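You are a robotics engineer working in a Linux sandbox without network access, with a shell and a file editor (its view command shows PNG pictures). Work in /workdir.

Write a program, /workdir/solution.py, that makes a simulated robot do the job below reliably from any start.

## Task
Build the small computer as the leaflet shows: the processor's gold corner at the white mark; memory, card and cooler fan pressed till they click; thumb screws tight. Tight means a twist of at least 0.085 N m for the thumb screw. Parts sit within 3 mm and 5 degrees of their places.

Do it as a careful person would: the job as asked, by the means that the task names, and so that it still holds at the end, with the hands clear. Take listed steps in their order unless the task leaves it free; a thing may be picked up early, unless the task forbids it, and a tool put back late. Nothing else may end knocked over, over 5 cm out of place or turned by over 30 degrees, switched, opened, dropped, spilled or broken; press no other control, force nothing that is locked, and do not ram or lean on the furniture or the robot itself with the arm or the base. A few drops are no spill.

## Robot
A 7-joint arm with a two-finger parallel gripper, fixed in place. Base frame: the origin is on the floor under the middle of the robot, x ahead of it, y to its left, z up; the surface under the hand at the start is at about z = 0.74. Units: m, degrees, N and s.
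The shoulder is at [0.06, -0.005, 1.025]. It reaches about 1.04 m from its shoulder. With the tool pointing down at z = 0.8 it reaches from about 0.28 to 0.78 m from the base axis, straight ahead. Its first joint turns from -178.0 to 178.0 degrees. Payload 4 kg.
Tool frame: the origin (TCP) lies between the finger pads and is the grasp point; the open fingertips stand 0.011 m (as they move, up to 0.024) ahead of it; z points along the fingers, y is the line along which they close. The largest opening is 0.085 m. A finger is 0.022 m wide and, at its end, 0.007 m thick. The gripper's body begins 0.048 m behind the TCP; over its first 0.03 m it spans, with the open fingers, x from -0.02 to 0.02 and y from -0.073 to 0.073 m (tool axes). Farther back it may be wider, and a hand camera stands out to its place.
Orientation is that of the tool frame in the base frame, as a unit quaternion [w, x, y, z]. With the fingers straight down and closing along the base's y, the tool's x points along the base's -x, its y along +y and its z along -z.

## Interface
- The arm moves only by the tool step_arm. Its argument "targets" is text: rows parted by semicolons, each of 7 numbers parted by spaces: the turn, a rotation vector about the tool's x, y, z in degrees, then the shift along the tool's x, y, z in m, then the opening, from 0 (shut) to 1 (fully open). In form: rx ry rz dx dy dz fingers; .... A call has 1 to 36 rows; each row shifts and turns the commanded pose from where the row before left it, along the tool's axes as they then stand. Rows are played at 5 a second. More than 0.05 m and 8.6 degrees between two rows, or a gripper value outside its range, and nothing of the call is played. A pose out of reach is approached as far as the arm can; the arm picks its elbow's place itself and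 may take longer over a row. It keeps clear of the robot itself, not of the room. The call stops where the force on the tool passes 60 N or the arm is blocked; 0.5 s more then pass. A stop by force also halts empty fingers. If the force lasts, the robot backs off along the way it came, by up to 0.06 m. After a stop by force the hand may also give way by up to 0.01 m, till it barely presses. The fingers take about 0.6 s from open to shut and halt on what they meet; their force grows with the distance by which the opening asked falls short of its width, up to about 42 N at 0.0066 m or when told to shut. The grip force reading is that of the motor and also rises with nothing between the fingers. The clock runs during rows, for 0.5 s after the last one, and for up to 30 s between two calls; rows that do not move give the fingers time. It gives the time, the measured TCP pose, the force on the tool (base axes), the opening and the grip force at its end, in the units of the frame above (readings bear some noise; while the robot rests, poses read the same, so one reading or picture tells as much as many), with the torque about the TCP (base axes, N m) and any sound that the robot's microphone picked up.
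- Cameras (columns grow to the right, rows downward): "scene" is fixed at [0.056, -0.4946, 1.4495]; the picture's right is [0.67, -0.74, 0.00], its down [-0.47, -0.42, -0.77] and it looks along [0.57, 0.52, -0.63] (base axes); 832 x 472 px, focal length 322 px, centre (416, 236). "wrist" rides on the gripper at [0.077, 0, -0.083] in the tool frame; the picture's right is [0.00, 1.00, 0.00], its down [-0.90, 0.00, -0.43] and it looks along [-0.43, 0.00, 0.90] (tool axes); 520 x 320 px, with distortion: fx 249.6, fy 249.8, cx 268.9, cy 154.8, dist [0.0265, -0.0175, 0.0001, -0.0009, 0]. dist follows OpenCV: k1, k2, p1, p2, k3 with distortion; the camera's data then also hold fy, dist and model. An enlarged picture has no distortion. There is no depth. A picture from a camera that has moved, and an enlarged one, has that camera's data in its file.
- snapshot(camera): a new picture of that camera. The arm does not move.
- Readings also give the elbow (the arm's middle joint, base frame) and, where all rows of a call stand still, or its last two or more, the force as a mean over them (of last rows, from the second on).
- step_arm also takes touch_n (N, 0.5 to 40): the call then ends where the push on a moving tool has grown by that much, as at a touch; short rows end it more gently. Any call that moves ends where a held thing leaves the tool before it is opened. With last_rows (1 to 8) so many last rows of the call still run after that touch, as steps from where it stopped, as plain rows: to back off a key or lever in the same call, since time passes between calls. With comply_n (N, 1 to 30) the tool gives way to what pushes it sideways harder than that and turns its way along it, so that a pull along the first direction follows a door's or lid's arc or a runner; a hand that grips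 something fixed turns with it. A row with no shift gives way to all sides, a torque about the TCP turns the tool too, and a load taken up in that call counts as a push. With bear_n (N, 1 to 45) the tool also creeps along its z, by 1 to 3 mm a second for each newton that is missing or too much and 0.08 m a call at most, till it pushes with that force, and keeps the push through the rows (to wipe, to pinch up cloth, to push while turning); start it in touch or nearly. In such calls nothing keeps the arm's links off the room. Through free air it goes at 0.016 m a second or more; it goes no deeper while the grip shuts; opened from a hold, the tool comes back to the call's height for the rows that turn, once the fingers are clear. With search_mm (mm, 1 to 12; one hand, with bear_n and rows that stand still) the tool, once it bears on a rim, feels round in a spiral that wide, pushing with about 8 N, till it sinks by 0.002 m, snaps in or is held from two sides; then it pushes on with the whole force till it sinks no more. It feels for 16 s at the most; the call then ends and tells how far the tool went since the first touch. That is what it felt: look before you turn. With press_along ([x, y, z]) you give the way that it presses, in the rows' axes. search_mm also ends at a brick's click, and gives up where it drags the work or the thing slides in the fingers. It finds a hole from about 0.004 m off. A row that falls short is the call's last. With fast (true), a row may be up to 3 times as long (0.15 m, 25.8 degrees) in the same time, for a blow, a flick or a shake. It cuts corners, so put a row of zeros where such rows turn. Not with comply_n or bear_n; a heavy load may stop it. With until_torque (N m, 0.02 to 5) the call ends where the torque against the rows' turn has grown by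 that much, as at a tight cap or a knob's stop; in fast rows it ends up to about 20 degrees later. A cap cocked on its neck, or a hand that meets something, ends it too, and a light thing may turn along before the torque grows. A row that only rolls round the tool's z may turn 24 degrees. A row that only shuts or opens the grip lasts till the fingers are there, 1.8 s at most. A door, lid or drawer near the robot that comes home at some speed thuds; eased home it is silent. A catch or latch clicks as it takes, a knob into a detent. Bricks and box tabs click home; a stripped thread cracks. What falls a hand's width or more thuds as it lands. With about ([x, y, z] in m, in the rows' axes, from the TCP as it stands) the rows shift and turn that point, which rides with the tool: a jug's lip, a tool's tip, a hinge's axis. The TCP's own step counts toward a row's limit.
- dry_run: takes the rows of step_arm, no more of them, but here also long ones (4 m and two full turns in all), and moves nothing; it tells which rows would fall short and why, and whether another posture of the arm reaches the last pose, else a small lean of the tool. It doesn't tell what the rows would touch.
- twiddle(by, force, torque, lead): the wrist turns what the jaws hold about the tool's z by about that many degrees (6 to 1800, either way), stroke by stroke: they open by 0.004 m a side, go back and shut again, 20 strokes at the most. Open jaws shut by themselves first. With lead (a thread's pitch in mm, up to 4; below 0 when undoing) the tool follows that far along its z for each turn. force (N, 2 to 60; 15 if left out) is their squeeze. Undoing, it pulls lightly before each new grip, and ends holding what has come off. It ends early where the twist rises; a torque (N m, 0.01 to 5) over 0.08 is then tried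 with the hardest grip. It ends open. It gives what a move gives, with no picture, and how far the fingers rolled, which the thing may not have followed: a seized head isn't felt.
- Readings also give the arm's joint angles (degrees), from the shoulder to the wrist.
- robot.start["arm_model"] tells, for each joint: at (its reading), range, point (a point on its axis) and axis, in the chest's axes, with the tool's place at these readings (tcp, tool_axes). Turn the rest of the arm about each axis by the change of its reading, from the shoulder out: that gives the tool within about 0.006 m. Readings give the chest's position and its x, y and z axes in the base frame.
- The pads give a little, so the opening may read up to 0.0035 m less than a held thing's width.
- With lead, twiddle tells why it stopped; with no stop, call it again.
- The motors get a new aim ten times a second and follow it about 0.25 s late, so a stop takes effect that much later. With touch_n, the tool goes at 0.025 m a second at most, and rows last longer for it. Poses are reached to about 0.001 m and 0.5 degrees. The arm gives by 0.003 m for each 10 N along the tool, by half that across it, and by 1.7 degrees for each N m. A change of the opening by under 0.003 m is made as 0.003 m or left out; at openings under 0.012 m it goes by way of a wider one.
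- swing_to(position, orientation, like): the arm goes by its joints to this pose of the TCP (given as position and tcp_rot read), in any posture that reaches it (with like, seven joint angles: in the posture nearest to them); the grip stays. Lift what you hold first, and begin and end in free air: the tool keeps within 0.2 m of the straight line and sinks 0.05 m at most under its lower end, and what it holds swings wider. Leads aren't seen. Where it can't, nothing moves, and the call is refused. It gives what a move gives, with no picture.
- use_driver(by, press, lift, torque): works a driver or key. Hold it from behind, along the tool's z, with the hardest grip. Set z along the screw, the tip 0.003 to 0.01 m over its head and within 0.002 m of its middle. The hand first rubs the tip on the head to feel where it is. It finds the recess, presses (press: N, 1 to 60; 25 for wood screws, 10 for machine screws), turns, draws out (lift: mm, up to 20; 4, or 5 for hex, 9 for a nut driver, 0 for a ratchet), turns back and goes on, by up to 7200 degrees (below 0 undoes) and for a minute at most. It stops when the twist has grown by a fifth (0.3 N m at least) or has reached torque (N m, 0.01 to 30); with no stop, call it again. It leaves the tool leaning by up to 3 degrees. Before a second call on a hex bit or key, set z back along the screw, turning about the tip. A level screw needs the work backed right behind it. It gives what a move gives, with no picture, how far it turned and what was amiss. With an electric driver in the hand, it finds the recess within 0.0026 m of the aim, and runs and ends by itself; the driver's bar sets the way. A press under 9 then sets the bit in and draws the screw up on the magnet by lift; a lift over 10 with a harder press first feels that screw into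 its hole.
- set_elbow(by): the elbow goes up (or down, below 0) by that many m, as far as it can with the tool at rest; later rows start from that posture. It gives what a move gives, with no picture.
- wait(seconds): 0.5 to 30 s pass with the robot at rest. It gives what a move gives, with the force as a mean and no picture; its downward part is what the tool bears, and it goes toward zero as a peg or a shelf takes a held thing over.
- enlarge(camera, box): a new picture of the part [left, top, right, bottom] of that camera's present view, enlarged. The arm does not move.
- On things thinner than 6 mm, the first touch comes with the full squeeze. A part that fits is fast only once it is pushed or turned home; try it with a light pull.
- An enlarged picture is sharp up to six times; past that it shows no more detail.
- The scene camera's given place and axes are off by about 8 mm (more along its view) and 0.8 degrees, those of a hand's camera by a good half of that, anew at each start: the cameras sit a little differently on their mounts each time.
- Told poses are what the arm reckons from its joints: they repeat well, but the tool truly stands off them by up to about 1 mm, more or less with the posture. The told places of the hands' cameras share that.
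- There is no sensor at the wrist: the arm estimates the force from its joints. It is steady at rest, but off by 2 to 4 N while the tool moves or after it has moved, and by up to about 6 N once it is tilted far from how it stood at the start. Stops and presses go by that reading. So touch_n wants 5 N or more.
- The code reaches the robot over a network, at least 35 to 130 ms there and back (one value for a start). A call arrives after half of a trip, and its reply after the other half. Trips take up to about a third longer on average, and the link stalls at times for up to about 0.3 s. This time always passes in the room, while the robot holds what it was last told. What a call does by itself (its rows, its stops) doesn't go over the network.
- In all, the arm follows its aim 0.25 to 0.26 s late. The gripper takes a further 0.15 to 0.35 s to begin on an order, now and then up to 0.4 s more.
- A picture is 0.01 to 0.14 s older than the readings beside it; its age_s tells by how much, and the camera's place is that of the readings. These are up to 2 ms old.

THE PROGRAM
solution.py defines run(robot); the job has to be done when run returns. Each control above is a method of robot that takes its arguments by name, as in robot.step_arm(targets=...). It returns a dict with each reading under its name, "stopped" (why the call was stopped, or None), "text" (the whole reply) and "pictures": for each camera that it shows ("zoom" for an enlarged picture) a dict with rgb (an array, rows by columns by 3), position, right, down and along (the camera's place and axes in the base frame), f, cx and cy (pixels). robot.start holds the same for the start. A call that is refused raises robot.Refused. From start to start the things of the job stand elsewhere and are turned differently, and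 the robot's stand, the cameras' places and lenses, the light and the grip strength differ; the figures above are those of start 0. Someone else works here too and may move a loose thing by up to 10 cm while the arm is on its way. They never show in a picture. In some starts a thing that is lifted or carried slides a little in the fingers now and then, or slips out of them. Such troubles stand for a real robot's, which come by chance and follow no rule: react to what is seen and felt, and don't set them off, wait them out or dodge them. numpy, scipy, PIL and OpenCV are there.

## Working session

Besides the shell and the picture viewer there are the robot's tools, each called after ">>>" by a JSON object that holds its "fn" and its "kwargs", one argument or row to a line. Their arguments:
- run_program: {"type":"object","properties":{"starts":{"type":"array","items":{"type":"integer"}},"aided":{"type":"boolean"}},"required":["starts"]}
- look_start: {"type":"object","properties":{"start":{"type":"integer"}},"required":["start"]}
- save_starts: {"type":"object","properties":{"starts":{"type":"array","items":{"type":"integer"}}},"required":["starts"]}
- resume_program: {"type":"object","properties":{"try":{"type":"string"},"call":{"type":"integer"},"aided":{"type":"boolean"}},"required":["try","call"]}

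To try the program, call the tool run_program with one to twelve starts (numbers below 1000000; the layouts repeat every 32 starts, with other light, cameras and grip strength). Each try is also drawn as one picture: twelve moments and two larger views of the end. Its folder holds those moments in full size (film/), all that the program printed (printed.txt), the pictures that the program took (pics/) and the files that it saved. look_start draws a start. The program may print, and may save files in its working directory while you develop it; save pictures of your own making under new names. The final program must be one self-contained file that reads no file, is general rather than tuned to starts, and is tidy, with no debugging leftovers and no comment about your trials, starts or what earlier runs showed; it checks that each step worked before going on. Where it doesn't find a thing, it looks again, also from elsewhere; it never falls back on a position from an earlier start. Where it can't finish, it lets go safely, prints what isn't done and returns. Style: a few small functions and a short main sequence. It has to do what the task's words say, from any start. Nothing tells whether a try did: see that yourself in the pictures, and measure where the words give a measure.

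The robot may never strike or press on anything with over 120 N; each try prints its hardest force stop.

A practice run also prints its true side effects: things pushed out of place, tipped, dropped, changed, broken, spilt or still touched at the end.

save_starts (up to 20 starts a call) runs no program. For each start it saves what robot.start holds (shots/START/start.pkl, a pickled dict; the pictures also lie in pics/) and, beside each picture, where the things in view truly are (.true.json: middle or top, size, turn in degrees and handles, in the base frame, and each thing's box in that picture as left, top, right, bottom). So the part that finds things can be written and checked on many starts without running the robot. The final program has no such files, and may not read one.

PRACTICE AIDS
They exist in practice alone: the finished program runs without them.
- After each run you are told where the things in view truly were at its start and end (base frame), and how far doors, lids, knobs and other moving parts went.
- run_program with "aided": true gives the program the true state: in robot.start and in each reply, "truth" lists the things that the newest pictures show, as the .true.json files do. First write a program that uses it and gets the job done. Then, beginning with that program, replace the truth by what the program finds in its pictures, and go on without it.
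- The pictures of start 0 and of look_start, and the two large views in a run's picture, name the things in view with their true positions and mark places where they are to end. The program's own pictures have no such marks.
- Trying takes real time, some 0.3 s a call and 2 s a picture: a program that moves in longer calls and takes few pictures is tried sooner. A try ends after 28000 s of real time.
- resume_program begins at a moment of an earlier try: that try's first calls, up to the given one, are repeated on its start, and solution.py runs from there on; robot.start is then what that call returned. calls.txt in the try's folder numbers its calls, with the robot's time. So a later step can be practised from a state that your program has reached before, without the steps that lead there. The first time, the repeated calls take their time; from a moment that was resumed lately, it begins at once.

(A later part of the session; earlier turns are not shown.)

View /workdir/tmp/m.png

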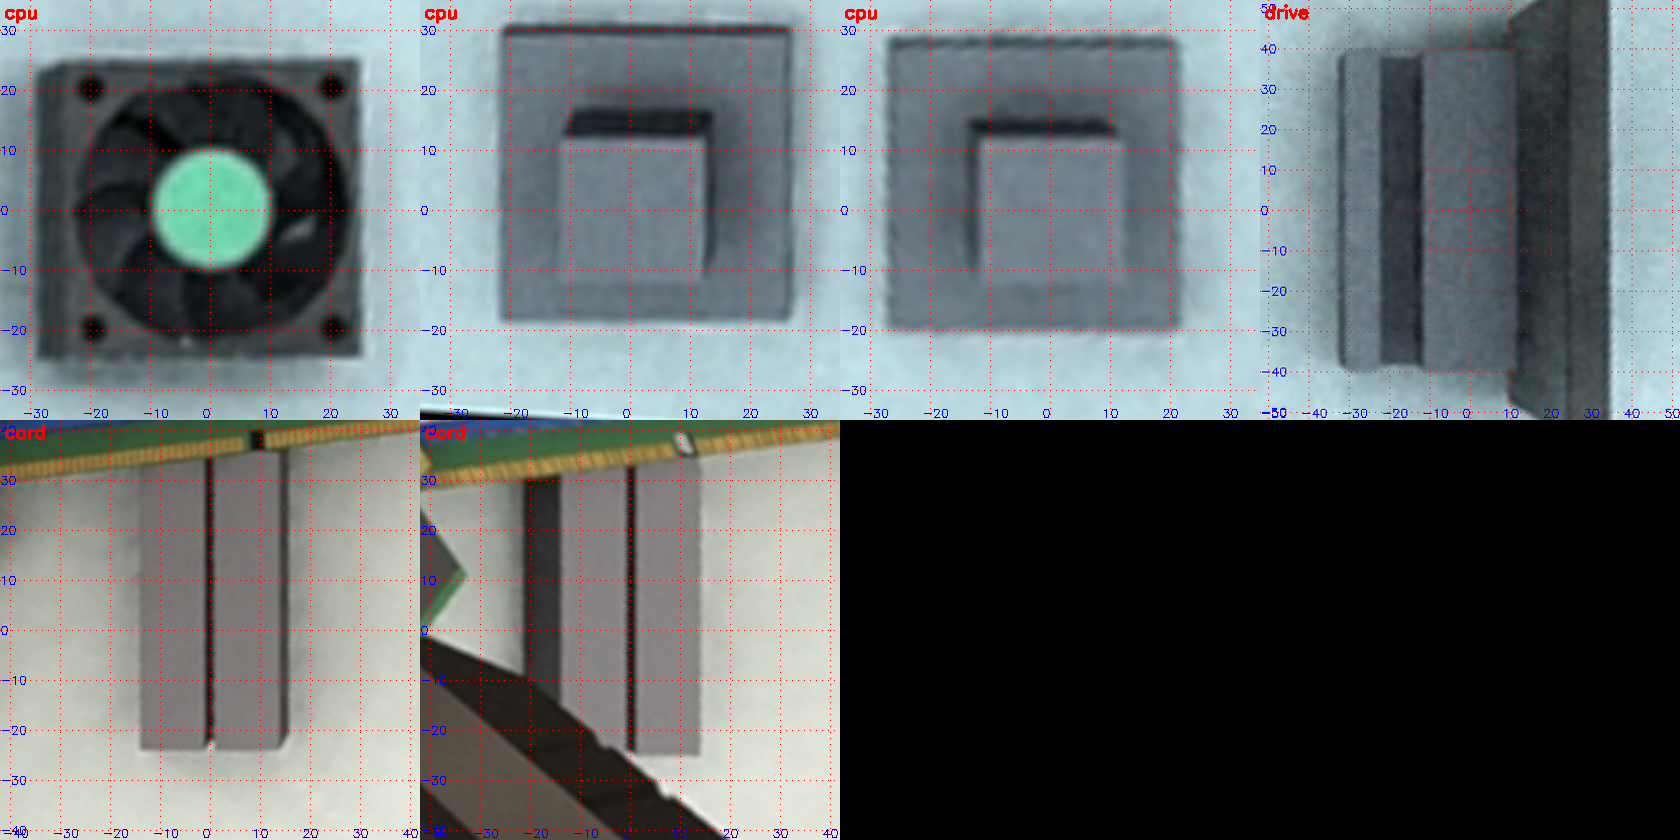

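```bash
cd /workdir && ls && wc -l src/*.py dev/*.py | tail -50 && cat build.sh
```

```text
build.sh
dev
pics
runs
shots
solution.py
src
start0
tmp
   116 src/a_base.py
   177 src/b_models.py
   202 src/c_vision.py
    95 src/d_detect.py
   186 src/e_motion.py
   190 src/f_bench.py
   269 src/g_lost.py
   146 src/h_plan.py
   283 src/i_steps.py
    28 dev/ba1.py
    29 dev/col.py
    22 dev/e1.py
     4 dev/e2.py
    14 dev/e3.py
    10 dev/e4.py
    16 dev/e5.py
    11 dev/e6.py
    35 dev/e7.py
    22 dev/elib.py
    19 dev/ev.py
    14 dev/ev2.py
    58 dev/fp.py
    20 dev/gm.py
    29 dev/gt.py
    18 dev/h1.py
    13 dev/heldstat.py
    17 dev/heldtruth.py
    19 dev/ld.py
    20 dev/lf.py
    20 dev/m1.py
    19 dev/m10.py
    18 dev/m2.py
    16 dev/m3.py
    14 dev/m4.py
    16 dev/m5.py
    24 dev/m6.py
    15 dev/m7.py
    13 dev/m8.py
    17 dev/m9.py
    96 dev/mt.py
    27 dev/pl.py
     9 dev/st.py
    36 dev/sv.py
     9 dev/track.py
    98 dev/wrap.py
    78 dev/xl.py
  2607 total
#!/bin/bash
# build.sh final | build.sh '{cfg}' [experiment.py]
cd /workdir; cat src/[a-z]_*.py > solution.py
if [ "$1" != final ]; then echo "CFG = ${1:-dict()}" >> solution.py; cat dev/wrap.py $2 >> solution.py; else sed -i '/#D$/d' solution.py; fi
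python -c "import ast;ast.parse(open('solution.py').read())"
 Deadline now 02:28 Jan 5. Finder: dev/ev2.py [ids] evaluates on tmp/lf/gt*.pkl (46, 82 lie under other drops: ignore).
```

```bash
cd /workdir && cat src/a_base.py src/b_models.py
```

```text
"""Builds the small computer in the order of its leaflet.

Every part is described by a few coloured prisms. Parts are found, and measured
on the table, in the hand and in their places, by fitting those prisms to
pictures of the hand camera. Lengths are in mm, angles in degrees, and a pose
is a 4 x 4 matrix.
"""
from collections import namedtuple
from contextlib import suppress
from functools import lru_cache
from itertools import product

import cv2
import numpy as np
from scipy.optimize import least_squares
from scipy.spatial.transform import Rotation

TABLE_Z, FLOOR_Z = 740.0, 748.0
SHOULDER = np.array([60.0, 0.0, 1025.0])


# ---------------------------------------------------------------- geometry

def frame(x=0.0, y=0.0, z=0.0, rx=0.0, ry=0.0, rz=0.0):
    """The pose with this shift and this rotation vector."""
    pose = np.eye(4)
    pose[:3, :3] = Rotation.from_rotvec([rx, ry, rz], degrees=True).as_matrix()
    pose[:3, 3] = x, y, z
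    return pose


def offsets(pose):
    """The six numbers from which frame() makes this pose."""
    return np.r_[pose[:3, 3], Rotation.from_matrix(pose[:3, :3]).as_rotvec(degrees=True)]


inv = np.linalg.inv
norm = np.linalg.norm


def moved(pose, points):
    return np.asarray(points) @ pose[:3, :3].T + pose[:3, 3]


def wrapped(angle):
    return (angle + 180.0) % 360.0 - 180.0


def yaw_of(pose):
    return np.degrees(np.arctan2(pose[1, 0], pose[0, 0]))


def bearing(point):
    return np.degrees(np.arctan2(point[..., 1] - SHOULDER[1], point[..., 0] - SHOULDER[0]))


def raised(pose, height):
    return frame(z=height) @ pose


Solid = namedtuple("Solid", "normals limits starts ends colour")


def prism(corners, z0, z1, colour):
    """An upright solid on a convex, counter-clockwise outline."""
    corners = np.array(corners, float)
    sides = np.roll(corners, -1, 0) - corners
    out = np.c_[sides[:, 1], -sides[:, 0]] / norm(sides, axis=1)[:, None]
    low, high = (np.c_[corners, np.full(len(corners), z)] for z in (z0, z1))
    return Solid(normals=np.r_[np.c_[out, np.zeros(len(out))], [[0, 0, 1], [0, 0, -1]]],
                 limits=np.r_[(out * corners).sum(1), z1, -z0],
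                 starts=np.r_[high, low, low],
                 ends=np.r_[np.roll(high, -1, 0), np.roll(low, -1, 0), high],
                 colour=np.array(colour, float))


def box(x0, x1, y0, y1, z0, z1, colour):
    (x0, x1), (y0, y1) = sorted((x0, x1)), sorted((y0, y1))
    return prism([(x0, y0), (x1, y0), (x1, y1), (x0, y1)], z0, z1, colour)


def disc(x, y, radius, z0, z1, colour, sides=20):
    turn = np.arange(sides) * 2 * np.pi / sides
    return prism(np.c_[x + radius * np.cos(turn), y + radius * np.sin(turn)], z0, z1, colour)


def placed(solids, pose):
    """The solids, carried to the pose."""
    return [Solid(normals, solid.limits + normals @ pose[:3, 3], moved(pose, solid.starts), moved(pose, solid.ends),
                  solid.colour) for solid in solids for normals in [solid.normals @ pose[:3, :3].T]]


def corners(solids, pose=np.eye(4)):
    return moved(pose, np.concatenate([solid.starts for solid in solids]))


def extent(solids, pose=np.eye(4)):
    """The low and the high corner of the box round the solids."""
    points = corners(solids, pose)
    return np.array([points.min(0), points.max(0)])


def footprint(solids, pose):
    return cv2.convexHull(corners(solids, pose)[:, :2].astype(np.float32))


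def edge_points(solids, spacing=4.0):
    starts, ends = corners(solids), np.concatenate([solid.ends for solid in solids])
    return np.concatenate([np.linspace(a, b, 2 + int(min(norm(b - a) / spacing, 100))) for a, b in zip(starts, ends)])


def distance(points, solids):
    """Roughly how far the nearest of the points lies outside the solids."""
    return min(((points @ solid.normals.T - solid.limits).max(1).min(initial=np.inf) for solid in solids), default=np.inf)


# ---------------------------------------------------------------- the parts

TABLE = np.array([160.0, 165.0, 155.0])
GREEN, LEAF, MINT, TEAL = (52, 82, 52), (80, 132, 88), (82, 158, 108), (120, 139, 137)
BLUE, AZURE, PURPLE, RED, PINK = (55, 76, 130), (58, 97, 165), (145, 100, 143), (182, 62, 53), (148, 86, 77)
YELLOW, GOLD, BRASS, BRONZE = (245, 205, 70), (200, 175, 100), (205, 165, 65), (105, 85, 48)
BLACK, DARK, SHADED, STEEL, GREY = (50, 48, 45), (94, 93, 92), (135, 130, 120), (160, 150, 135), (165, 166, 164)
SILVER, CREAM, WHITE, GLARE = (200, 197, 190), (205, 192, 168), (232, 227, 217), (400, 390, 370)
BOTH = (-1, 1)
SIDEWAYS = frame(rx=90) @ frame(ry=90)


def guides(x, y, a, b, along_a, along_b, height, colour):
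    """Four angles, 3 thick, round the corners of a rectangle with half sides a and b."""
    return [solid for i in BOTH for j in BOTH for solid in (
        box(x + i * a, x + i * (a + 3), y + j * (b + 3), y + j * (b - along_b), 0, height, colour),
        box(x + i * a, x + i * (a - along_a), y + j * b, y + j * (b + 3), 0, height, colour))]


def funnel(pose, inner, outer, length, height, chamfer, colour):
    """Two walls along the pose's x, bevelled towards the gap between them."""
    shape = [(inner, 0), (outer, 0), (outer, height), (inner + chamfer, height), (inner, height - chamfer)]
    return [solid for turn in (0, 180)
            for solid in placed([prism(shape, -length, length, colour)], pose @ frame(rz=turn) @ SIDEWAYS)]


def slot(pose, length, post_height, colour):
    return [*funnel(pose, 1, 3.65, length, 7.4, 1.2, colour),
            *funnel(pose @ frame(rz=90), length, length + 3.6, 3.65, post_height, 1.55, CREAM)]


SCREW_HOLES = ((-145, -67.5), (9, 53.5), (53, -40))
CASE_PINS = ((10, -68.5), (-145, 86.5))
CASE = [
    box(-158, 158, -99, 99, -2.7, 0, GREY), box(-158, 158, 96, 99, 0, 62, GREY), box(-158, 158, -99, -96, 0, 16, GREY),
    *(box(side * 155, side * 158, -99, 99, 0, 16, GREY) for side in BOTH),
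    *(disc(x, y, 5, 0, 8, BRASS, 6) for x, y in SCREW_HOLES + CASE_PINS),
    *(disc(x, y, 2.1, 0, 8.02, BLACK, 6) for x, y in SCREW_HOLES),
    *(disc(x, y, 2, 0, 12.6, BRASS, 10) for x, y in CASE_PINS),
    disc(-68, 9.5, 6, 0, 8, BLACK), *(box(33, 73, y, y + 8, 0, 8, GREY) for y in (-6, 74)),
    *guides(53, 38, 21.6, 54.6, 11, 11, 15.5, GREY), *guides(121, 22, 28.6, 70.6, 12, 12, 10.5, GREY),
    *guides(53, -80, 30.6, 8.1, 8, 8.1, 24, BLACK)]

BOARD = [
    box(-85, 85, -85, 85, -1.6, 0, GREEN), prism([(-17.1, -13.1), (-0.8, -13.1), (-17.1, 3.3)], 0, 0.02, WHITE),
    *(disc(x, y, radius, 0, z, colour) for x, y in ((-77, 77), (77, 44), (-77, -77), (78, -78))
      for radius, z, colour in ((5.1, 0.02, GOLD), (2.5, 0.04, DARK))),
    *(box(x0, x1, 65, 84, 0, z, colour) for x0, x1, z, colour in (
        (-49, -33, 26, STEEL), (-30, -14, 16, STEEL), (-10, 22, 13, BLUE), (26, 42, 26, STEEL), (47, 60, 22, PINK))),
    *(disc(x, y, 3.2, 0, 7.5, WHITE, 12) for x, y in (
        *((-14 + 9 * k, 55) for k in range(6)), (-44, 46), (-44, 29), (-44, 20), (62, -12), (62, -21))),
    *(box(-50.05 + 3.73 * k, -48.35 + 3.73 * k, -20, 4, 0, 20, BLACK) for k in range(7)),
    box(-9, 37, -5, 41, 0, 2.9, BLACK), box(-2.9, 30.9, 1.1, 34.9, 0, 3, BRONZE), box(8.8, 19.2, 10.8, 25.2, 0, 3.1, BLACK),
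    *(disc(x, 18, 2, 0, 18.4, STEEL, 10) for x in (-20, 48)), box(72.2, 81.8, -25.6, 17.6, 0, 11, CREAM),
    *slot(frame(6, -38), 66.95, 12.9, BLUE), *slot(frame(6, -60), 66.95, 12.9, BLUE), *slot(frame(-68, 36, rz=90), 22.6, 8.9, CREAM)]

SCREW = [disc(0, 0, 6.95, 18.1, 30, RED), disc(0, 0, 4.5, 7.9, 18.1, RED), disc(0, 0, 2.05, 1, 7.9, STEEL, 10)]
PROCESSOR = [box(-18.9, 18.9, -18.8, 18.8, 0, 1.2, GREEN), box(-16.75, 16.75, -9.05, 9.05, 0, 1.8, CREAM),
             box(-14.8, 14.8, -15.3, 15.3, 0, 4.2, CREAM), prism([(-14.1, -14.45), (-3, -14.45), (-14.1, -3.3)], 0, 4.22, YELLOW),
             box(-17, 17, -17, 17, -0.02, 1, BRONZE), box(-5.2, 5.2, -7.2, 7.2, -0.04, 1, BLACK)]
HEATSINK = [box(-27, 27, -27, 27, 0, 4, DARK), box(-40.7, 40.7, -6.9, 6.9, 0, 2.8, SILVER),
            *(box(-27, 27, 6.5 * k - 1.05, 6.5 * k + 1.05, 0, 28, SILVER) for k in range(-4, 5)),
            *(disc(side * 34, 0, 2.8, 0, 2.82, DARK) for side in BOTH),
            *(disc(side * 20, side * 20, 1.9, 20, 31.6, CREAM, 10) for side in BOTH)]
COOLER = [box(-25, 25, -25, 25, 0, 15, BLACK), disc(0, 0, 9.2, 0, 15.2, MINT)]
CARD = [box(-0.75, 0.75, -44, 44, 8, 48, LEAF), box(0, 0.77, -26, 18, 35.7, 43.8, WHITE),
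        box(-0.75, 0.75, -24, 20, 0, 9, LEAF), box(-0.77, 0.77, -23.3, 19.2, 0.1, 4.2, GOLD),
        box(0, 13, 24, 44, 12, 27, STEEL), box(0, 5, -38, -16, 12, 29.8, BLACK), box(0, 2.9, 2, 16, 14, 23.8, BLACK)]
MEMORY = [box(-66.6, 66.6, -0.68, 0.68, 0, 30, GREEN), box(-62.1, 62.1, -2.5, 2.5, 9, 31, AZURE),
          box(-56, -10, -2.52, 0, 13, 27.3, WHITE), box(-64.6, 64.6, -0.7, 0.7, 0.2, 3.4, GOLD)]
POWER = [box(-27.9, 27.9, -69.9, 69.9, 0, 42, SILVER), box(-22, 22, -62.2, -30.1, 0, 42.02, YELLOW),
         box(-22, 22, -24.2, 16.1, 0, 42.02, WHITE), *(box(-20, 20, 26.1 + 6 * k, 29.1 + 6 * k, 0, 42.02, BLACK) for k in range(7))]
CAGE = [box(-20.9, 20.9, -53.9, 53.9, 0, 3, BLACK), box(-9, 9, -87.3, -53, 0, 2, TEAL), disc(0, -78, 2.8, 0, 2.02, GREY),
        *funnel(frame(), 50.8, 54.1, 17.9, 46, 1.55, TEAL),
        *(wall for x in (-12.5, 12.5) for wall in funnel(frame(x, rz=90), 5.35, 8.55, 54.05, 46, 1.55, TEAL)),
        *(box(side * 21, side * 21.1, 12 * k - 42.1, 12 * k - 37.1, 13.8, 35.9, BLACK) for side in BOTH for k in range(7))]
DRIVE = [box(-4.63, 4.63, -49.8, 49.8, 0.3, 70, BLACK), box(0, 4.65, -48.2, 48.2, 2, 69.3, GREY),
         box(0, 4.67, -35, 35, 8, 50, WHITE), box(0, 4.67, -35, 35, 50, 63.5, PURPLE),
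         box(-3.3, -1, -49.82, 0, 16, 50, GOLD)]
FAN = [box(-30, 30, -7.5, 7.5, 0, 60, WHITE), *placed([
    disc(0, 30, 28, -7.52, 7.52, SHADED), disc(0, 30, 12, -7.54, 7.54, WHITE), disc(0, 30, 11, 0, 7.56, GREY)], frame(rx=90))]
LEAFLET = placed([box(-210, 210, 0, 3, 0, 297, GLARE)], frame(y=-96, z=2, rx=-27))
LEAFLET_SPACE = placed([prism([(-100, 0), (97, 0), (42, 270)], -212, 212, WHITE)], SIDEWAYS)
TABLE_TOP = [box(-620, 700, -250, 500, -40, -8, TABLE)]
SURROUNDINGS = [box(-900, -600, -600, 900, -8, 900, WHITE), box(690, 900, -250, 900, -8, 300, WHITE)]

# The fingers may close on a handle, a box, across the named axes, reaching down its sides by one of the depths.
Handle = namedtuple("Handle", "bounds across depths")
# A part lies on the table turned by one of its sides. On its stand it waits in the seats, whose slots also take it
# in other poses. Which way round it is shows best from the heading called front.
Kind = namedtuple("Kind", "solids handles sides symmetry stand seats slots front", defaults=(1, [], [frame()], [], None))
UP, OVER = [frame()], [frame(ry=180)]
ON_X, ON_Y = ([frame(ry=90 * side) for side in BOTH], [frame(rx=90 * side) for side in BOTH])
KINDS = {
    "mainboard": Kind(BOARD, [Handle((-50, -26, -20, 4, 0, 20), "xy", (16, 11))], UP, 1,
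                      [box(-62, 62, -62, 62, 0, 14, DARK)], [frame(z=15.6)], UP),
    "power unit": Kind(POWER, [Handle((-28, 28, -70, 70, 0, 42), "xz", (24, 17))], UP + ON_X + OVER),
    "memory": Kind(MEMORY, [Handle((-62, 62, -2.5, 2.5, 9, 31), "y", (14, 11)), Handle((-62, 62, -2.5, 2.5, 0, 31), "z", (4.5,))],
                   ON_Y, 1, [box(-55, 55, -30, 30, 0, 13, DARK)], [frame(y=y, z=5) for y in (-16, 16)],
                   UP + [frame(z=70.1) @ side @ frame(z=-15.5) for side in ON_X], 90),
    "thumb screw": Kind(SCREW, [Handle((-7, 7, -7, 7, 18, 30), "y", (9, 12.5)), Handle((-7, 7, -7, 7, 0.5, 30), "z", (11,))],
                        [frame(ry=90), frame(ry=76.5)] + OVER, 12,
                        [box(-60, 60, -18, 18, 0, 16, DARK)], [frame(x=x, z=8) for x in (-42, 0, 42)], UP),
    "cooler fan": Kind(COOLER, [Handle((-25, 25, -25, 25, 0, 15), "yz", (11,))], UP + OVER + ON_X[:1], 4),
    "processor": Kind(PROCESSOR, [Handle((-14.8, 14.8, -15.4, 15.4, 1.2, 4.2), "y", (2.8,)),
                                  Handle((-18.8, 18.8, -18.8, 18.8, 0, 1.2), "yx", (3.8,))], UP + OVER, 1,
                      [box(-25, 25, -25, 25, 0, 3.2, DARK)], [frame(z=14)], UP),
    "cage": Kind(CAGE, [Handle((-21, 21, -54, 54, 0, 46), "xz", (22, 15))], UP + ON_X + OVER),
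    "drive": Kind(DRIVE, [Handle((-4.7, 4.7, -50, 50, 0, 70), "x", (18, 13, 9, 7)), Handle((-4.7, 4.7, -50, 50, 0, 70), "z", (8.5,))],
                  ON_X + UP, 1, [box(-31, 31, -40, 40, 0, 23, DARK)], [frame(x=x, z=5) for x in (-17, 17)],
                  UP + [frame(z=49.8) @ side @ frame(z=-35) for side in ON_Y], 0),
    "card": Kind(CARD, [Handle((-0.75, 0.75, -44, 44, 8, 48), "x", (15, 11)), Handle((0.75, 13, 24, 44, 12, 27), "yz", (11, 8)),
                        Handle((-0.75, 0.75, -24, 20, 0, 48), "z", (6,))], ON_X, 1, [box(-14, 14, -25, 35, 0, 12, DARK)],
                 [frame(y=-0.5, z=4.8, ry=2.2)], [frame(ry=-2.2), frame(ry=-2.2) @ frame(0, 29, 45.2, rx=90)], 0),
    "heatsink": Kind(HEATSINK, [Handle((-27, 27, -27, 27, 0, 28), "yxz", (16,))], UP + ON_Y[:1] + OVER, 2),
    "case fan": Kind(FAN, [Handle((-30, 30, -7.5, 7.5, 0, 60), "yxz", (20, 13))], UP + ON_Y + ON_X + OVER, front=90)}

# A part goes to its place on its host. It meets guides at the entry height above that place. Below the seated
# height it only waits for its fastening; for the snug length before that, it goes on only under a push.
Step = namedtuple("Step", "name host place entry seated fastening snug", defaults=(None, 0))
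STEPS = [
    Step("mainboard", "case", frame(-67.5, 9.4, 9.6), 8, 2.6),
    Step("thumb screw", "case", frame(*SCREW_HOLES[0], 1.6), 9, 6, "screw"),
    Step("thumb screw", "case", frame(*SCREW_HOLES[1], 1.6), 9, 6, "screw"),
    Step("processor", "mainboard", frame(14, 18, 3), 4, 1.8),
    Step("heatsink", "mainboard", frame(14, 18, 7.1), 15, 5),
    Step("cooler fan", "heatsink", frame(0, 0, 28), 6.5, 4, "click"),
    Step("card", "mainboard", frame(-68, 38, 2.2), 7, 3.6, "click"),
    Step("memory", "mainboard", frame(6, -38, 2.2), 11, 6.8, "click", 3.7),
    Step("memory", "mainboard", frame(6, -60, 2.2), 11, 6.8, "click", 3.7),
    Step("power unit", "case", frame(121, 22, 0), 13, 5),
    Step("cage", "case", frame(53, 38, 8), 10, 4),
    Step("thumb screw", "case", frame(*SCREW_HOLES[2], 2), 9, 6, "screw"),
    Step("case fan", "case", frame(53, -80, 0), 26, 8),
    Step("drive", "cage", frame(-12.5, 0, 3), 43, 8),
    Step("drive", "cage", frame(12.5, 0, 3), 43, 8)]


def turns_of(name):
    """The turns that leave a part as it was."""
    return [frame(rz=turn) for turn in range(0, 360, 360 // KINDS[name].symmetry)]


def lying(name, turn):
    """The part, so turned, on the plane z = 0 and over the origin."""
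    low, high = extent(KINDS[name].solids, turn)
    return frame(*-(low + high)[:2] / 2, -low[2]) @ turn


# ---------------------------------------------------------------- the hand

PAD_EDGE = [(11, -37.5), (11, -3.6), (10.5, -1.8), (9.2, -0.5), (7.4, 0)]
PAD = PAD_EDGE + [(-x, z) for x, z in PAD_EDGE[::-1]]


def fingertip(width):
    """How far ahead of the TCP the fingers end at this opening."""
    return 11 + np.sqrt(57.15 ** 2 - (width / 2 - 5) ** 2) - 43.15


def pads(width):
    pad = placed([prism(PAD, 0, 1.5, BLACK), prism(PAD, 1.5, 6.6, DARK)], frame(0, -width / 2, fingertip(width), rx=90))
    return pad + placed(pad, frame(rz=180))


def hand(width):
    """The fingers and the gripper in the tool's frame."""
    y, z = width / 2, fingertip(width)
    backing = [(y + 5, z - 53), (y + 32, z - 53), (y + 30, z - 45), (y + 13, z - 10), (y + 11, z - 5), (y + 5, z - 5)]
    links = [(5, -95), (64, -95), (max(y + 32.5, 64.5), -60), (y + 32, z - 47), (y + 15, z - 38), (y + 1, z - 38)]
    finger = placed([prism(backing, -8, 8, BLACK), prism(links, -19, 19, BLACK)], SIDEWAYS)
    return [*pads(width), *finger, *placed(finger, frame(rz=180)), disc(0, 0, 46, -330, -78, BLACK, 12)]


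CAMERAS = [box(40, 103, -17, 17, -118, -75, BLACK), box(0, 82, -48, 48, -178, -135, WHITE)]
```

```bash
cd /workdir && cat src/c_vision.py src/d_detect.py
```

```text
# ---------------------------------------------------------------- measuring in pictures

def camera_pose(data):
    pose = frame(*1000 * np.array(data["position"]))
    pose[:3, :3] = Rotation.from_matrix(np.c_[data["right"], data["down"], data["along"]]).as_matrix()
    return pose


class Picture:
    """An undistorted picture, with the camera's pose as told and as corrected by its mount."""

    def __init__(self, data, mount, blockers=()):
        self.rgb = data["rgb"].astype(np.float32)
        self.focal, self.centre = data["f"], np.array([data["cx"], data["cy"]]) - 0.5
        self.told = camera_pose(data)
        self.pose, self.blockers = self.told @ mount, list(blockers)

    def pixels(self, points):
        """Where points, given in the camera's frame, appear."""
        return self.centre + self.focal * points[..., :2] / np.maximum(points[..., 2:], 1.0)

    def rays(self, pixels):
        return np.c_[(pixels - self.centre) / self.focal, np.ones(len(pixels))]

    def inside(self, pixels, margin):
        return ((pixels > margin) & (pixels < np.array(self.rgb.shape[1::-1]) - 1 - margin)).all(-1)


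def sampled(image, pixels):
    pixels = pixels.astype(np.float32)
    return cv2.remap(image, pixels[..., 0], pixels[..., 1], cv2.INTER_LINEAR, borderMode=cv2.BORDER_REPLICATE)


def plain_view(camera, radius):
    """An empty picture from this camera pose that just takes in a ball round the origin."""
    return Picture(dict(rgb=np.zeros((400, 400, 3)), f=190 * norm(camera[:3, 3]) / radius, cx=200, cy=200, position=camera[:3, 3] / 1000,
                        right=camera[:3, 0], down=camera[:3, 1], along=camera[:3, 2]), frame())


def shading(normals):
    return 0.7 + 0.3 * normals[..., 2:]


def trace(things, camera, rays):
    """Depth, shaded colour and normal of what each ray meets first among (solids, pose) pairs."""
    depth, colour, normal = np.full(len(rays), np.inf), np.tile(TABLE, (len(rays), 1)), np.zeros((len(rays), 3))
    for solids, pose in things:
        eye = inv(pose) @ camera
        along = rays @ eye[:3, :3].T
        for solid in solids:
            slope = along @ solid.normals.T + 1e-12
            reach = (solid.limits - solid.normals @ eye[:3, 3]) / slope
            entries = np.where(slope < 0, reach, -np.inf)
            entry = entries.max(1)
            hit = (entry > 0) & (entry < depth) & (entry < np.where(slope > 0, reach, np.inf).min(1))
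            depth[hit] = entry[hit]
            normal[hit] = solid.normals[entries[hit].argmax(1)] @ pose[:3, :3].T
            colour[hit] = solid.colour * shading(normal[hit])
    return depth, colour, normal


Outline = namedtuple("Outline", "picture points across contrast")


def outline(picture, solids, pose, around=(), spacing=7.0):
    """Points on the edges that a part shows, with the direction and colour step across each."""
    view = inv(picture.pose) @ pose
    starts, ends = (np.concatenate([getattr(s, end) for s in solids]) for end in ("starts", "ends"))
    span = picture.pixels(moved(view, ends)) - picture.pixels(moved(view, starts))
    length = norm(span, axis=1) + 1e-6
    count = np.minimum(np.diff(np.floor(np.cumsum(np.r_[0, length]) / spacing)), 150).astype(int)
    edge = np.repeat(np.arange(len(count)), count)
    share = (np.arange(len(edge)) - np.repeat(np.cumsum(count) - count, count) + 0.5) / count[edge]
    points = starts[edge] + (ends - starts)[edge] * share[:, None]
    across = (span[:, ::-1] * [1, -1] / length[:, None])[edge]
    seen = moved(view, points)
    pixels = picture.pixels(seen)
    things = [(solids, pose), *around]
    keep = np.flatnonzero(picture.inside(pixels, 4))
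    keep = keep[trace(things + picture.blockers, picture.pose, picture.rays(pixels[keep]))[0] > seen[keep, 2] - 0.2]
    (_, left, facing), (_, right, other) = (
        trace(things, picture.pose, picture.rays(pixels[keep] + side * across[keep])) for side in (-1.2, 1.2))
    step = np.log(right / left)
    shows = (norm(step, axis=1) > 0.1) | (norm(facing - other, axis=1) > 0.7)
    contrast = (right - left) / (norm(right - left, axis=1)[:, None] + 1e-6) * (norm(step, axis=1) > 0.75)[:, None]
    return Outline(picture, points[keep][shows], across[keep][shows], contrast[shows])


def edge_strength(step, contrast):
    """How strong a colour step is; where the model foretells its sign, only that sign counts."""
    return np.where(contrast.any(-1), np.maximum((step * contrast).sum(-1), 0), norm(step, axis=-1))


def edge_scores(line, pixels, blur):
    """For each row of candidate pixels, the summed evidence that the outline lies there."""
    image = line.picture.rgb
    smooth = cv2.GaussianBlur(image, (0, 0), blur)
    ahead, behind = (sampled(smooth, pixels + side * blur * line.across) for side in (1, -1))
    strength = edge_strength(ahead - behind, line.contrast.astype(np.float32)) / ((ahead + behind).mean(-1) + 40)
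    return (strength / (strength + 0.12)).sum(1)


def edge_gaps(line, pixels, reach):
    """How far across the outline the best edge near each point lies, and how much it counts."""
    steps = np.arange(-np.ceil(2 * reach) - 1.5, np.ceil(2 * reach) + 2)
    smooth = cv2.GaussianBlur(line.picture.rgb, (0, 0), 0.7)
    path = pixels[:, None] + steps[:, None] * line.across[:, None]
    profile = np.mean([sampled(smooth, path + k * line.across[:, None, ::-1] * [1, -1]) for k in (-1.5, 0, 1.5)], 0)
    strength = edge_strength(np.diff(profile, axis=1), line.contrast[:, None])
    before, middle, after = strength[:, :-2], strength[:, 1:-1], strength[:, 2:]
    gaps = steps[1:-2] + 0.5 + 0.5 * (before - after) / np.minimum(before - 2 * middle + after, -1e-6)
    clear = middle / (profile[:, 1:-2].mean(-1) + 40)
    weight = (middle > before) * (middle >= after) * clear ** 2 / (clear ** 2 + 0.03 ** 2) * np.exp(-(gaps / reach) ** 2)
    best = (np.arange(len(pixels)), weight.argmax(1))
    return np.where(weight[best] > 0, gaps[best], 0), weight[best]


def rates(project, values):
    """The change of projected pixels for each of the values."""
    here = project(values)
    return np.stack([(project(values + 0.01 * unit) - here) / 0.01 for unit in np.eye(len(values))], -1)


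def refine(lines, projections, spread, reaches=(3, 2, 1.5, 1.2, 1.2)):
    """Values, with the prior spread given, that bring the outlines onto edges; and the share that matches."""
    values = np.zeros(len(spread))
    for reach in reaches:
        matrix = np.diag(1 / np.maximum(spread, 1e-4) ** 2)
        pull, weights = -matrix @ values, []
        for line, project in zip(lines, projections):
            gaps, weight = edge_gaps(line, project(values), reach)
            rate = np.einsum("nij,ni->nj", rates(project, values), line.across)
            matrix += rate.T @ (rate * weight[:, None])
            pull += rate.T @ (gaps * weight)
            weights.append(weight)
        values = values + np.linalg.solve(matrix, pull)
    return values, np.mean(np.concatenate(weights))


def search(lines, projections, spread):
    """The values within the spread that score best, by ever finer random sampling."""
    zero, random = np.zeros(len(spread)), np.random.default_rng(0)
    linear = [(project(zero), rates(project, zero)) for project in projections]
    swing = max(np.sqrt(((rate * spread) ** 2).sum((1, 2)).mean()) for _, rate in linear)
    best, scale = zero[None], 1.0
    while scale == 1.0 or scale * swing > 3:
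        count = 1500 if scale == 1.0 else 500
        tries = np.r_[best, best[random.integers(len(best), size=count)]
                      + random.uniform(-1, 1, (count, len(spread))) * spread * scale]
        tries = np.clip(tries, -1.3 * spread, 1.3 * spread)
        scores = 0
        for line, (pixels, rate) in zip(lines, linear):
            few = slice(None, None, 1 + len(pixels) // 300)
            thin = Outline(line.picture, *(part[few] for part in line[1:]))
            scores += few.step * edge_scores(thin, pixels[few] + np.einsum("nij,kj->kni", rate[few], tries),
                                             max(1.0, scale * swing / 10))
        best, scale = tries[np.argsort(-scores)[:12]], scale / 2.5
    return best[0]


def fit(pictures, solids, pose, spread, around=(), pivot=None):
    """The pose of a part near the given one, and the share of its edges that the pictures confirm.

    The spread tells how far off the pose may be along and about the axes of the pivot, by default level ones.
    """
    if pivot is None:
        pivot = frame(*extent(solids, pose).mean(0), rz=yaw_of(pose))
    spread, inner = np.array(spread, float), inv(pivot) @ pose
    solids = placed(solids, inner)
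    for stage in ("wide", "narrow", "fine"):
        lines = [line for line in (outline(p, solids, pivot, around) for p in pictures) if len(line.points) > 8]
        if not lines:
            return pose, 0.0
        projections = [lambda values, line=line, view=inv(line.picture.pose) @ pivot:
                       line.picture.pixels(moved(view @ frame(*values), line.points)) for line in lines]
        if stage == "fine":
            values, match = refine(lines, projections, np.minimum(spread, 1.0))
        else:
            values = search(lines, projections, spread if stage == "wide" else spread / 5)
        pivot = pivot @ frame(*values)
    return pivot @ inner, match


def calibrate(sightings, mount):
    """Where the camera truly sits on the hand, from (picture, solids, pose, fixed) sightings of one thing and the pads."""
    marks = []
    for picture, solids, pose, fixed in sightings:
        points = outline(picture, solids, pose, spacing=40).points
        marks.append((picture, points, picture.pixels(moved(inv(picture.pose) @ pose, points)), pose if fixed is None else fixed))
    loose = [k for k, sighting in enumerate(sightings) if sighting[3] is None]

    def misses(values):
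        camera, shifts = mount @ frame(*values[:6]), values[12:].reshape(-1, 6)
        poses = {k: marks[loose[0]][3] @ frame(*values[6:12]) @ frame(*shift) for k, shift in zip(loose, shifts)}
        errors = [(picture.pixels(moved(inv(picture.told @ camera) @ poses.get(k, pose), points)) - pixels).ravel()
                  * 5 / np.sqrt(len(points)) for k, (picture, points, pixels, pose) in enumerate(marks)]
        level = (marks[loose[0]][3] @ frame(*values[6:12]))[:2, 2] / 0.001
        return np.concatenate([*errors, (shifts / [0.3, 0.3, 0.3, 0.05, 0.05, 0.05]).ravel(), level])

    return mount @ frame(*least_squares(misses, np.zeros(12 + 6 * len(loose)), loss="soft_l1").x[:6])


# ---------------------------------------------------------------- finding things on the table

CELL, LEVEL = 2.5, 6.0


def tone(rgb):
    """Colours in a scale where hue counts more than brightness."""
    logs = np.log(np.asarray(rgb, np.float32) + 20)
    return logs - 0.5 * logs.mean(-1, keepdims=True)


def pixel_grid(low, high, count):
    return np.stack(np.meshgrid(*np.linspace(low, high, count).T), -1).reshape(-1, 2)


def top_outline(solids):
    """Some 150 points on the edges that a thing shows from above, and the direction across each."""
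    line = outline(plain_view(frame(z=2e4, rx=180), np.abs(corners(solids)).max()), solids, frame(), spacing=3)
    few = np.linspace(0, len(line.points) - 1, 150).astype(int)
    return line.points[few], np.degrees(np.arctan2(-line.across[few, 1], line.across[few, 0]))


def edge_field(image):
    """At every other pixel, the doubled direction across an edge, as a vector that is the longer the clearer the edge."""
    dx, dy = (cv2.Sobel(image, -1, *order)[..., :3] for order in ((1, 0), (0, 1)))
    field = cv2.GaussianBlur(np.dstack([part @ np.ones(3, np.float32) for part in (dx * dx - dy * dy, 2 * dx * dy)]), (0, 0), 0.7)[::2, ::2]
    return field / (norm(field, axis=2, keepdims=True) + 0.5)


class Chart:
    """The edges that several pictures show over a rectangle of the table, height by height."""

    def __init__(self, pictures, origin, size):
        self.pictures, self.origin, self.layers = pictures, origin, {}
        self.columns, self.rows = (int(side / CELL) for side in size)
        self.images = []
        for picture in pictures:
            size = picture.rgb.shape[1::-1]
            hidden = trace(picture.blockers, picture.pose, picture.rays(pixel_grid([0, 0], size, 80)))[0] < np.inf
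            clear = cv2.erode(1 - hidden.reshape(80, 80).astype(np.float32), None, borderValue=0)
            self.images.append(np.dstack([np.log(cv2.GaussianBlur(picture.rgb, (0, 0), 0.6) + 30), cv2.resize(clear, size)]))

    def layer(self, level):
        """For each of twelve directions, how well the pictures agree on an edge at this height."""
        if level not in self.layers:
            total, seen = 0, 0.3
            for picture, image in zip(self.pictures, self.images):
                view = inv(picture.pose) @ self.origin @ frame(z=level * LEVEL)
                lens = np.c_[np.diag([picture.focal] * 2 + [0])[:, :2], [*picture.centre, 1]]
                flat = cv2.warpPerspective(image, lens @ (view[:3, [0, 1, 3]] * [CELL / 2, CELL / 2, 1]),
                                           (2 * self.columns, 2 * self.rows), flags=cv2.INTER_LINEAR | cv2.WARP_INVERSE_MAP)
                weight = flat[::2, ::2, 3:] ** 4
                total, seen = total + weight * edge_field(flat), seen + weight
            turn = np.radians(30 * np.arange(12))
            self.layers[level] = np.moveaxis(total / seen @ [np.cos(turn), np.sin(turn)] * 100, 2, 0).astype(np.int16)
        return self.layers[level]

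    def candidates(self, solids, taken, count):
        """The likeliest poses of a thing, away from the (solids, pose) pairs already taken."""
        points, across = top_outline(solids)
        radius, levels = norm(points[:, :2], axis=1).max(), np.round(points[:, 2] / LEVEL).astype(int)
        rim = int(radius / CELL) + 2
        cells = np.stack(np.meshgrid(np.arange(self.columns), np.arange(self.rows), [0]), -1).reshape(-1, 3) * CELL
        free = np.ones((self.rows, self.columns), np.uint8)
        for other, pose in taken:
            cv2.fillConvexPoly(free, np.round(footprint(other, inv(self.origin) @ pose) / CELL).astype(np.int32), 0)
        layers = {level: np.pad(self.layer(level) * free, ((0, 0), (rim, rim), (rim, rim))) for level in set(levels)}
        yaws = np.linspace(0, 360, 4 * int(max(radius, 40) / 2.5), endpoint=False)
        scores = np.zeros((len(yaws), self.rows, self.columns), np.int16)
        for score, yaw in zip(scores, yaws):
            spots = np.round(moved(frame(rz=yaw), points)[:, :2] / CELL).astype(int) + rim
            for (x, y), level, direction in zip(spots, levels, np.round((across + yaw) / 15).astype(int) % 12):
                score += layers[level][direction, y:y + self.rows, x:x + self.columns]
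        best = scores.max(0)
        peaks = np.flatnonzero(best == cv2.dilate(best, np.ones((9, 9))))
        return [self.origin @ frame(*cells[k], rz=yaws[scores.reshape(len(yaws), -1)[:, k].argmax()])
                for k in peaks[np.argsort(-best.flat[peaks])[:count]]]


def colour_errors(picture, solids, poses):
    """How ill each of a thing's possible poses explains the colours at the spots where these poses differ."""
    extent = np.concatenate([picture.pixels(corners(solids, inv(picture.pose) @ pose)) for pose in poses])
    pixels = pixel_grid(extent.min(0), extent.max(0), 110)
    traces = [trace([(solids, pose)], picture.pose, picture.rays(pixels)) for pose in poses]
    nearest = np.min([depth for depth, _, _ in traces], 0)
    keep = picture.inside(pixels, 1) & (nearest < trace(picture.blockers, picture.pose, picture.rays(pixels))[0])
    telling = norm(np.ptp([tone(colour[keep]) for _, colour, _ in traces], axis=0), axis=1) > 0.25
    if telling.sum() < 30:
        return np.ones(len(poses))
    seen = tone(sampled(cv2.GaussianBlur(picture.rgb, (0, 0), 1.0), pixels[None, keep])[0])
    misses = [seen - tone(colour[keep]) for _, colour, _ in traces]
    light = np.median(np.mean(misses, 0)[~telling], 0) if (~telling).sum() > 100 else 0
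    return np.array([np.minimum(((miss[telling] - light) ** 2).sum(1), 1).mean() for miss in misses])
```

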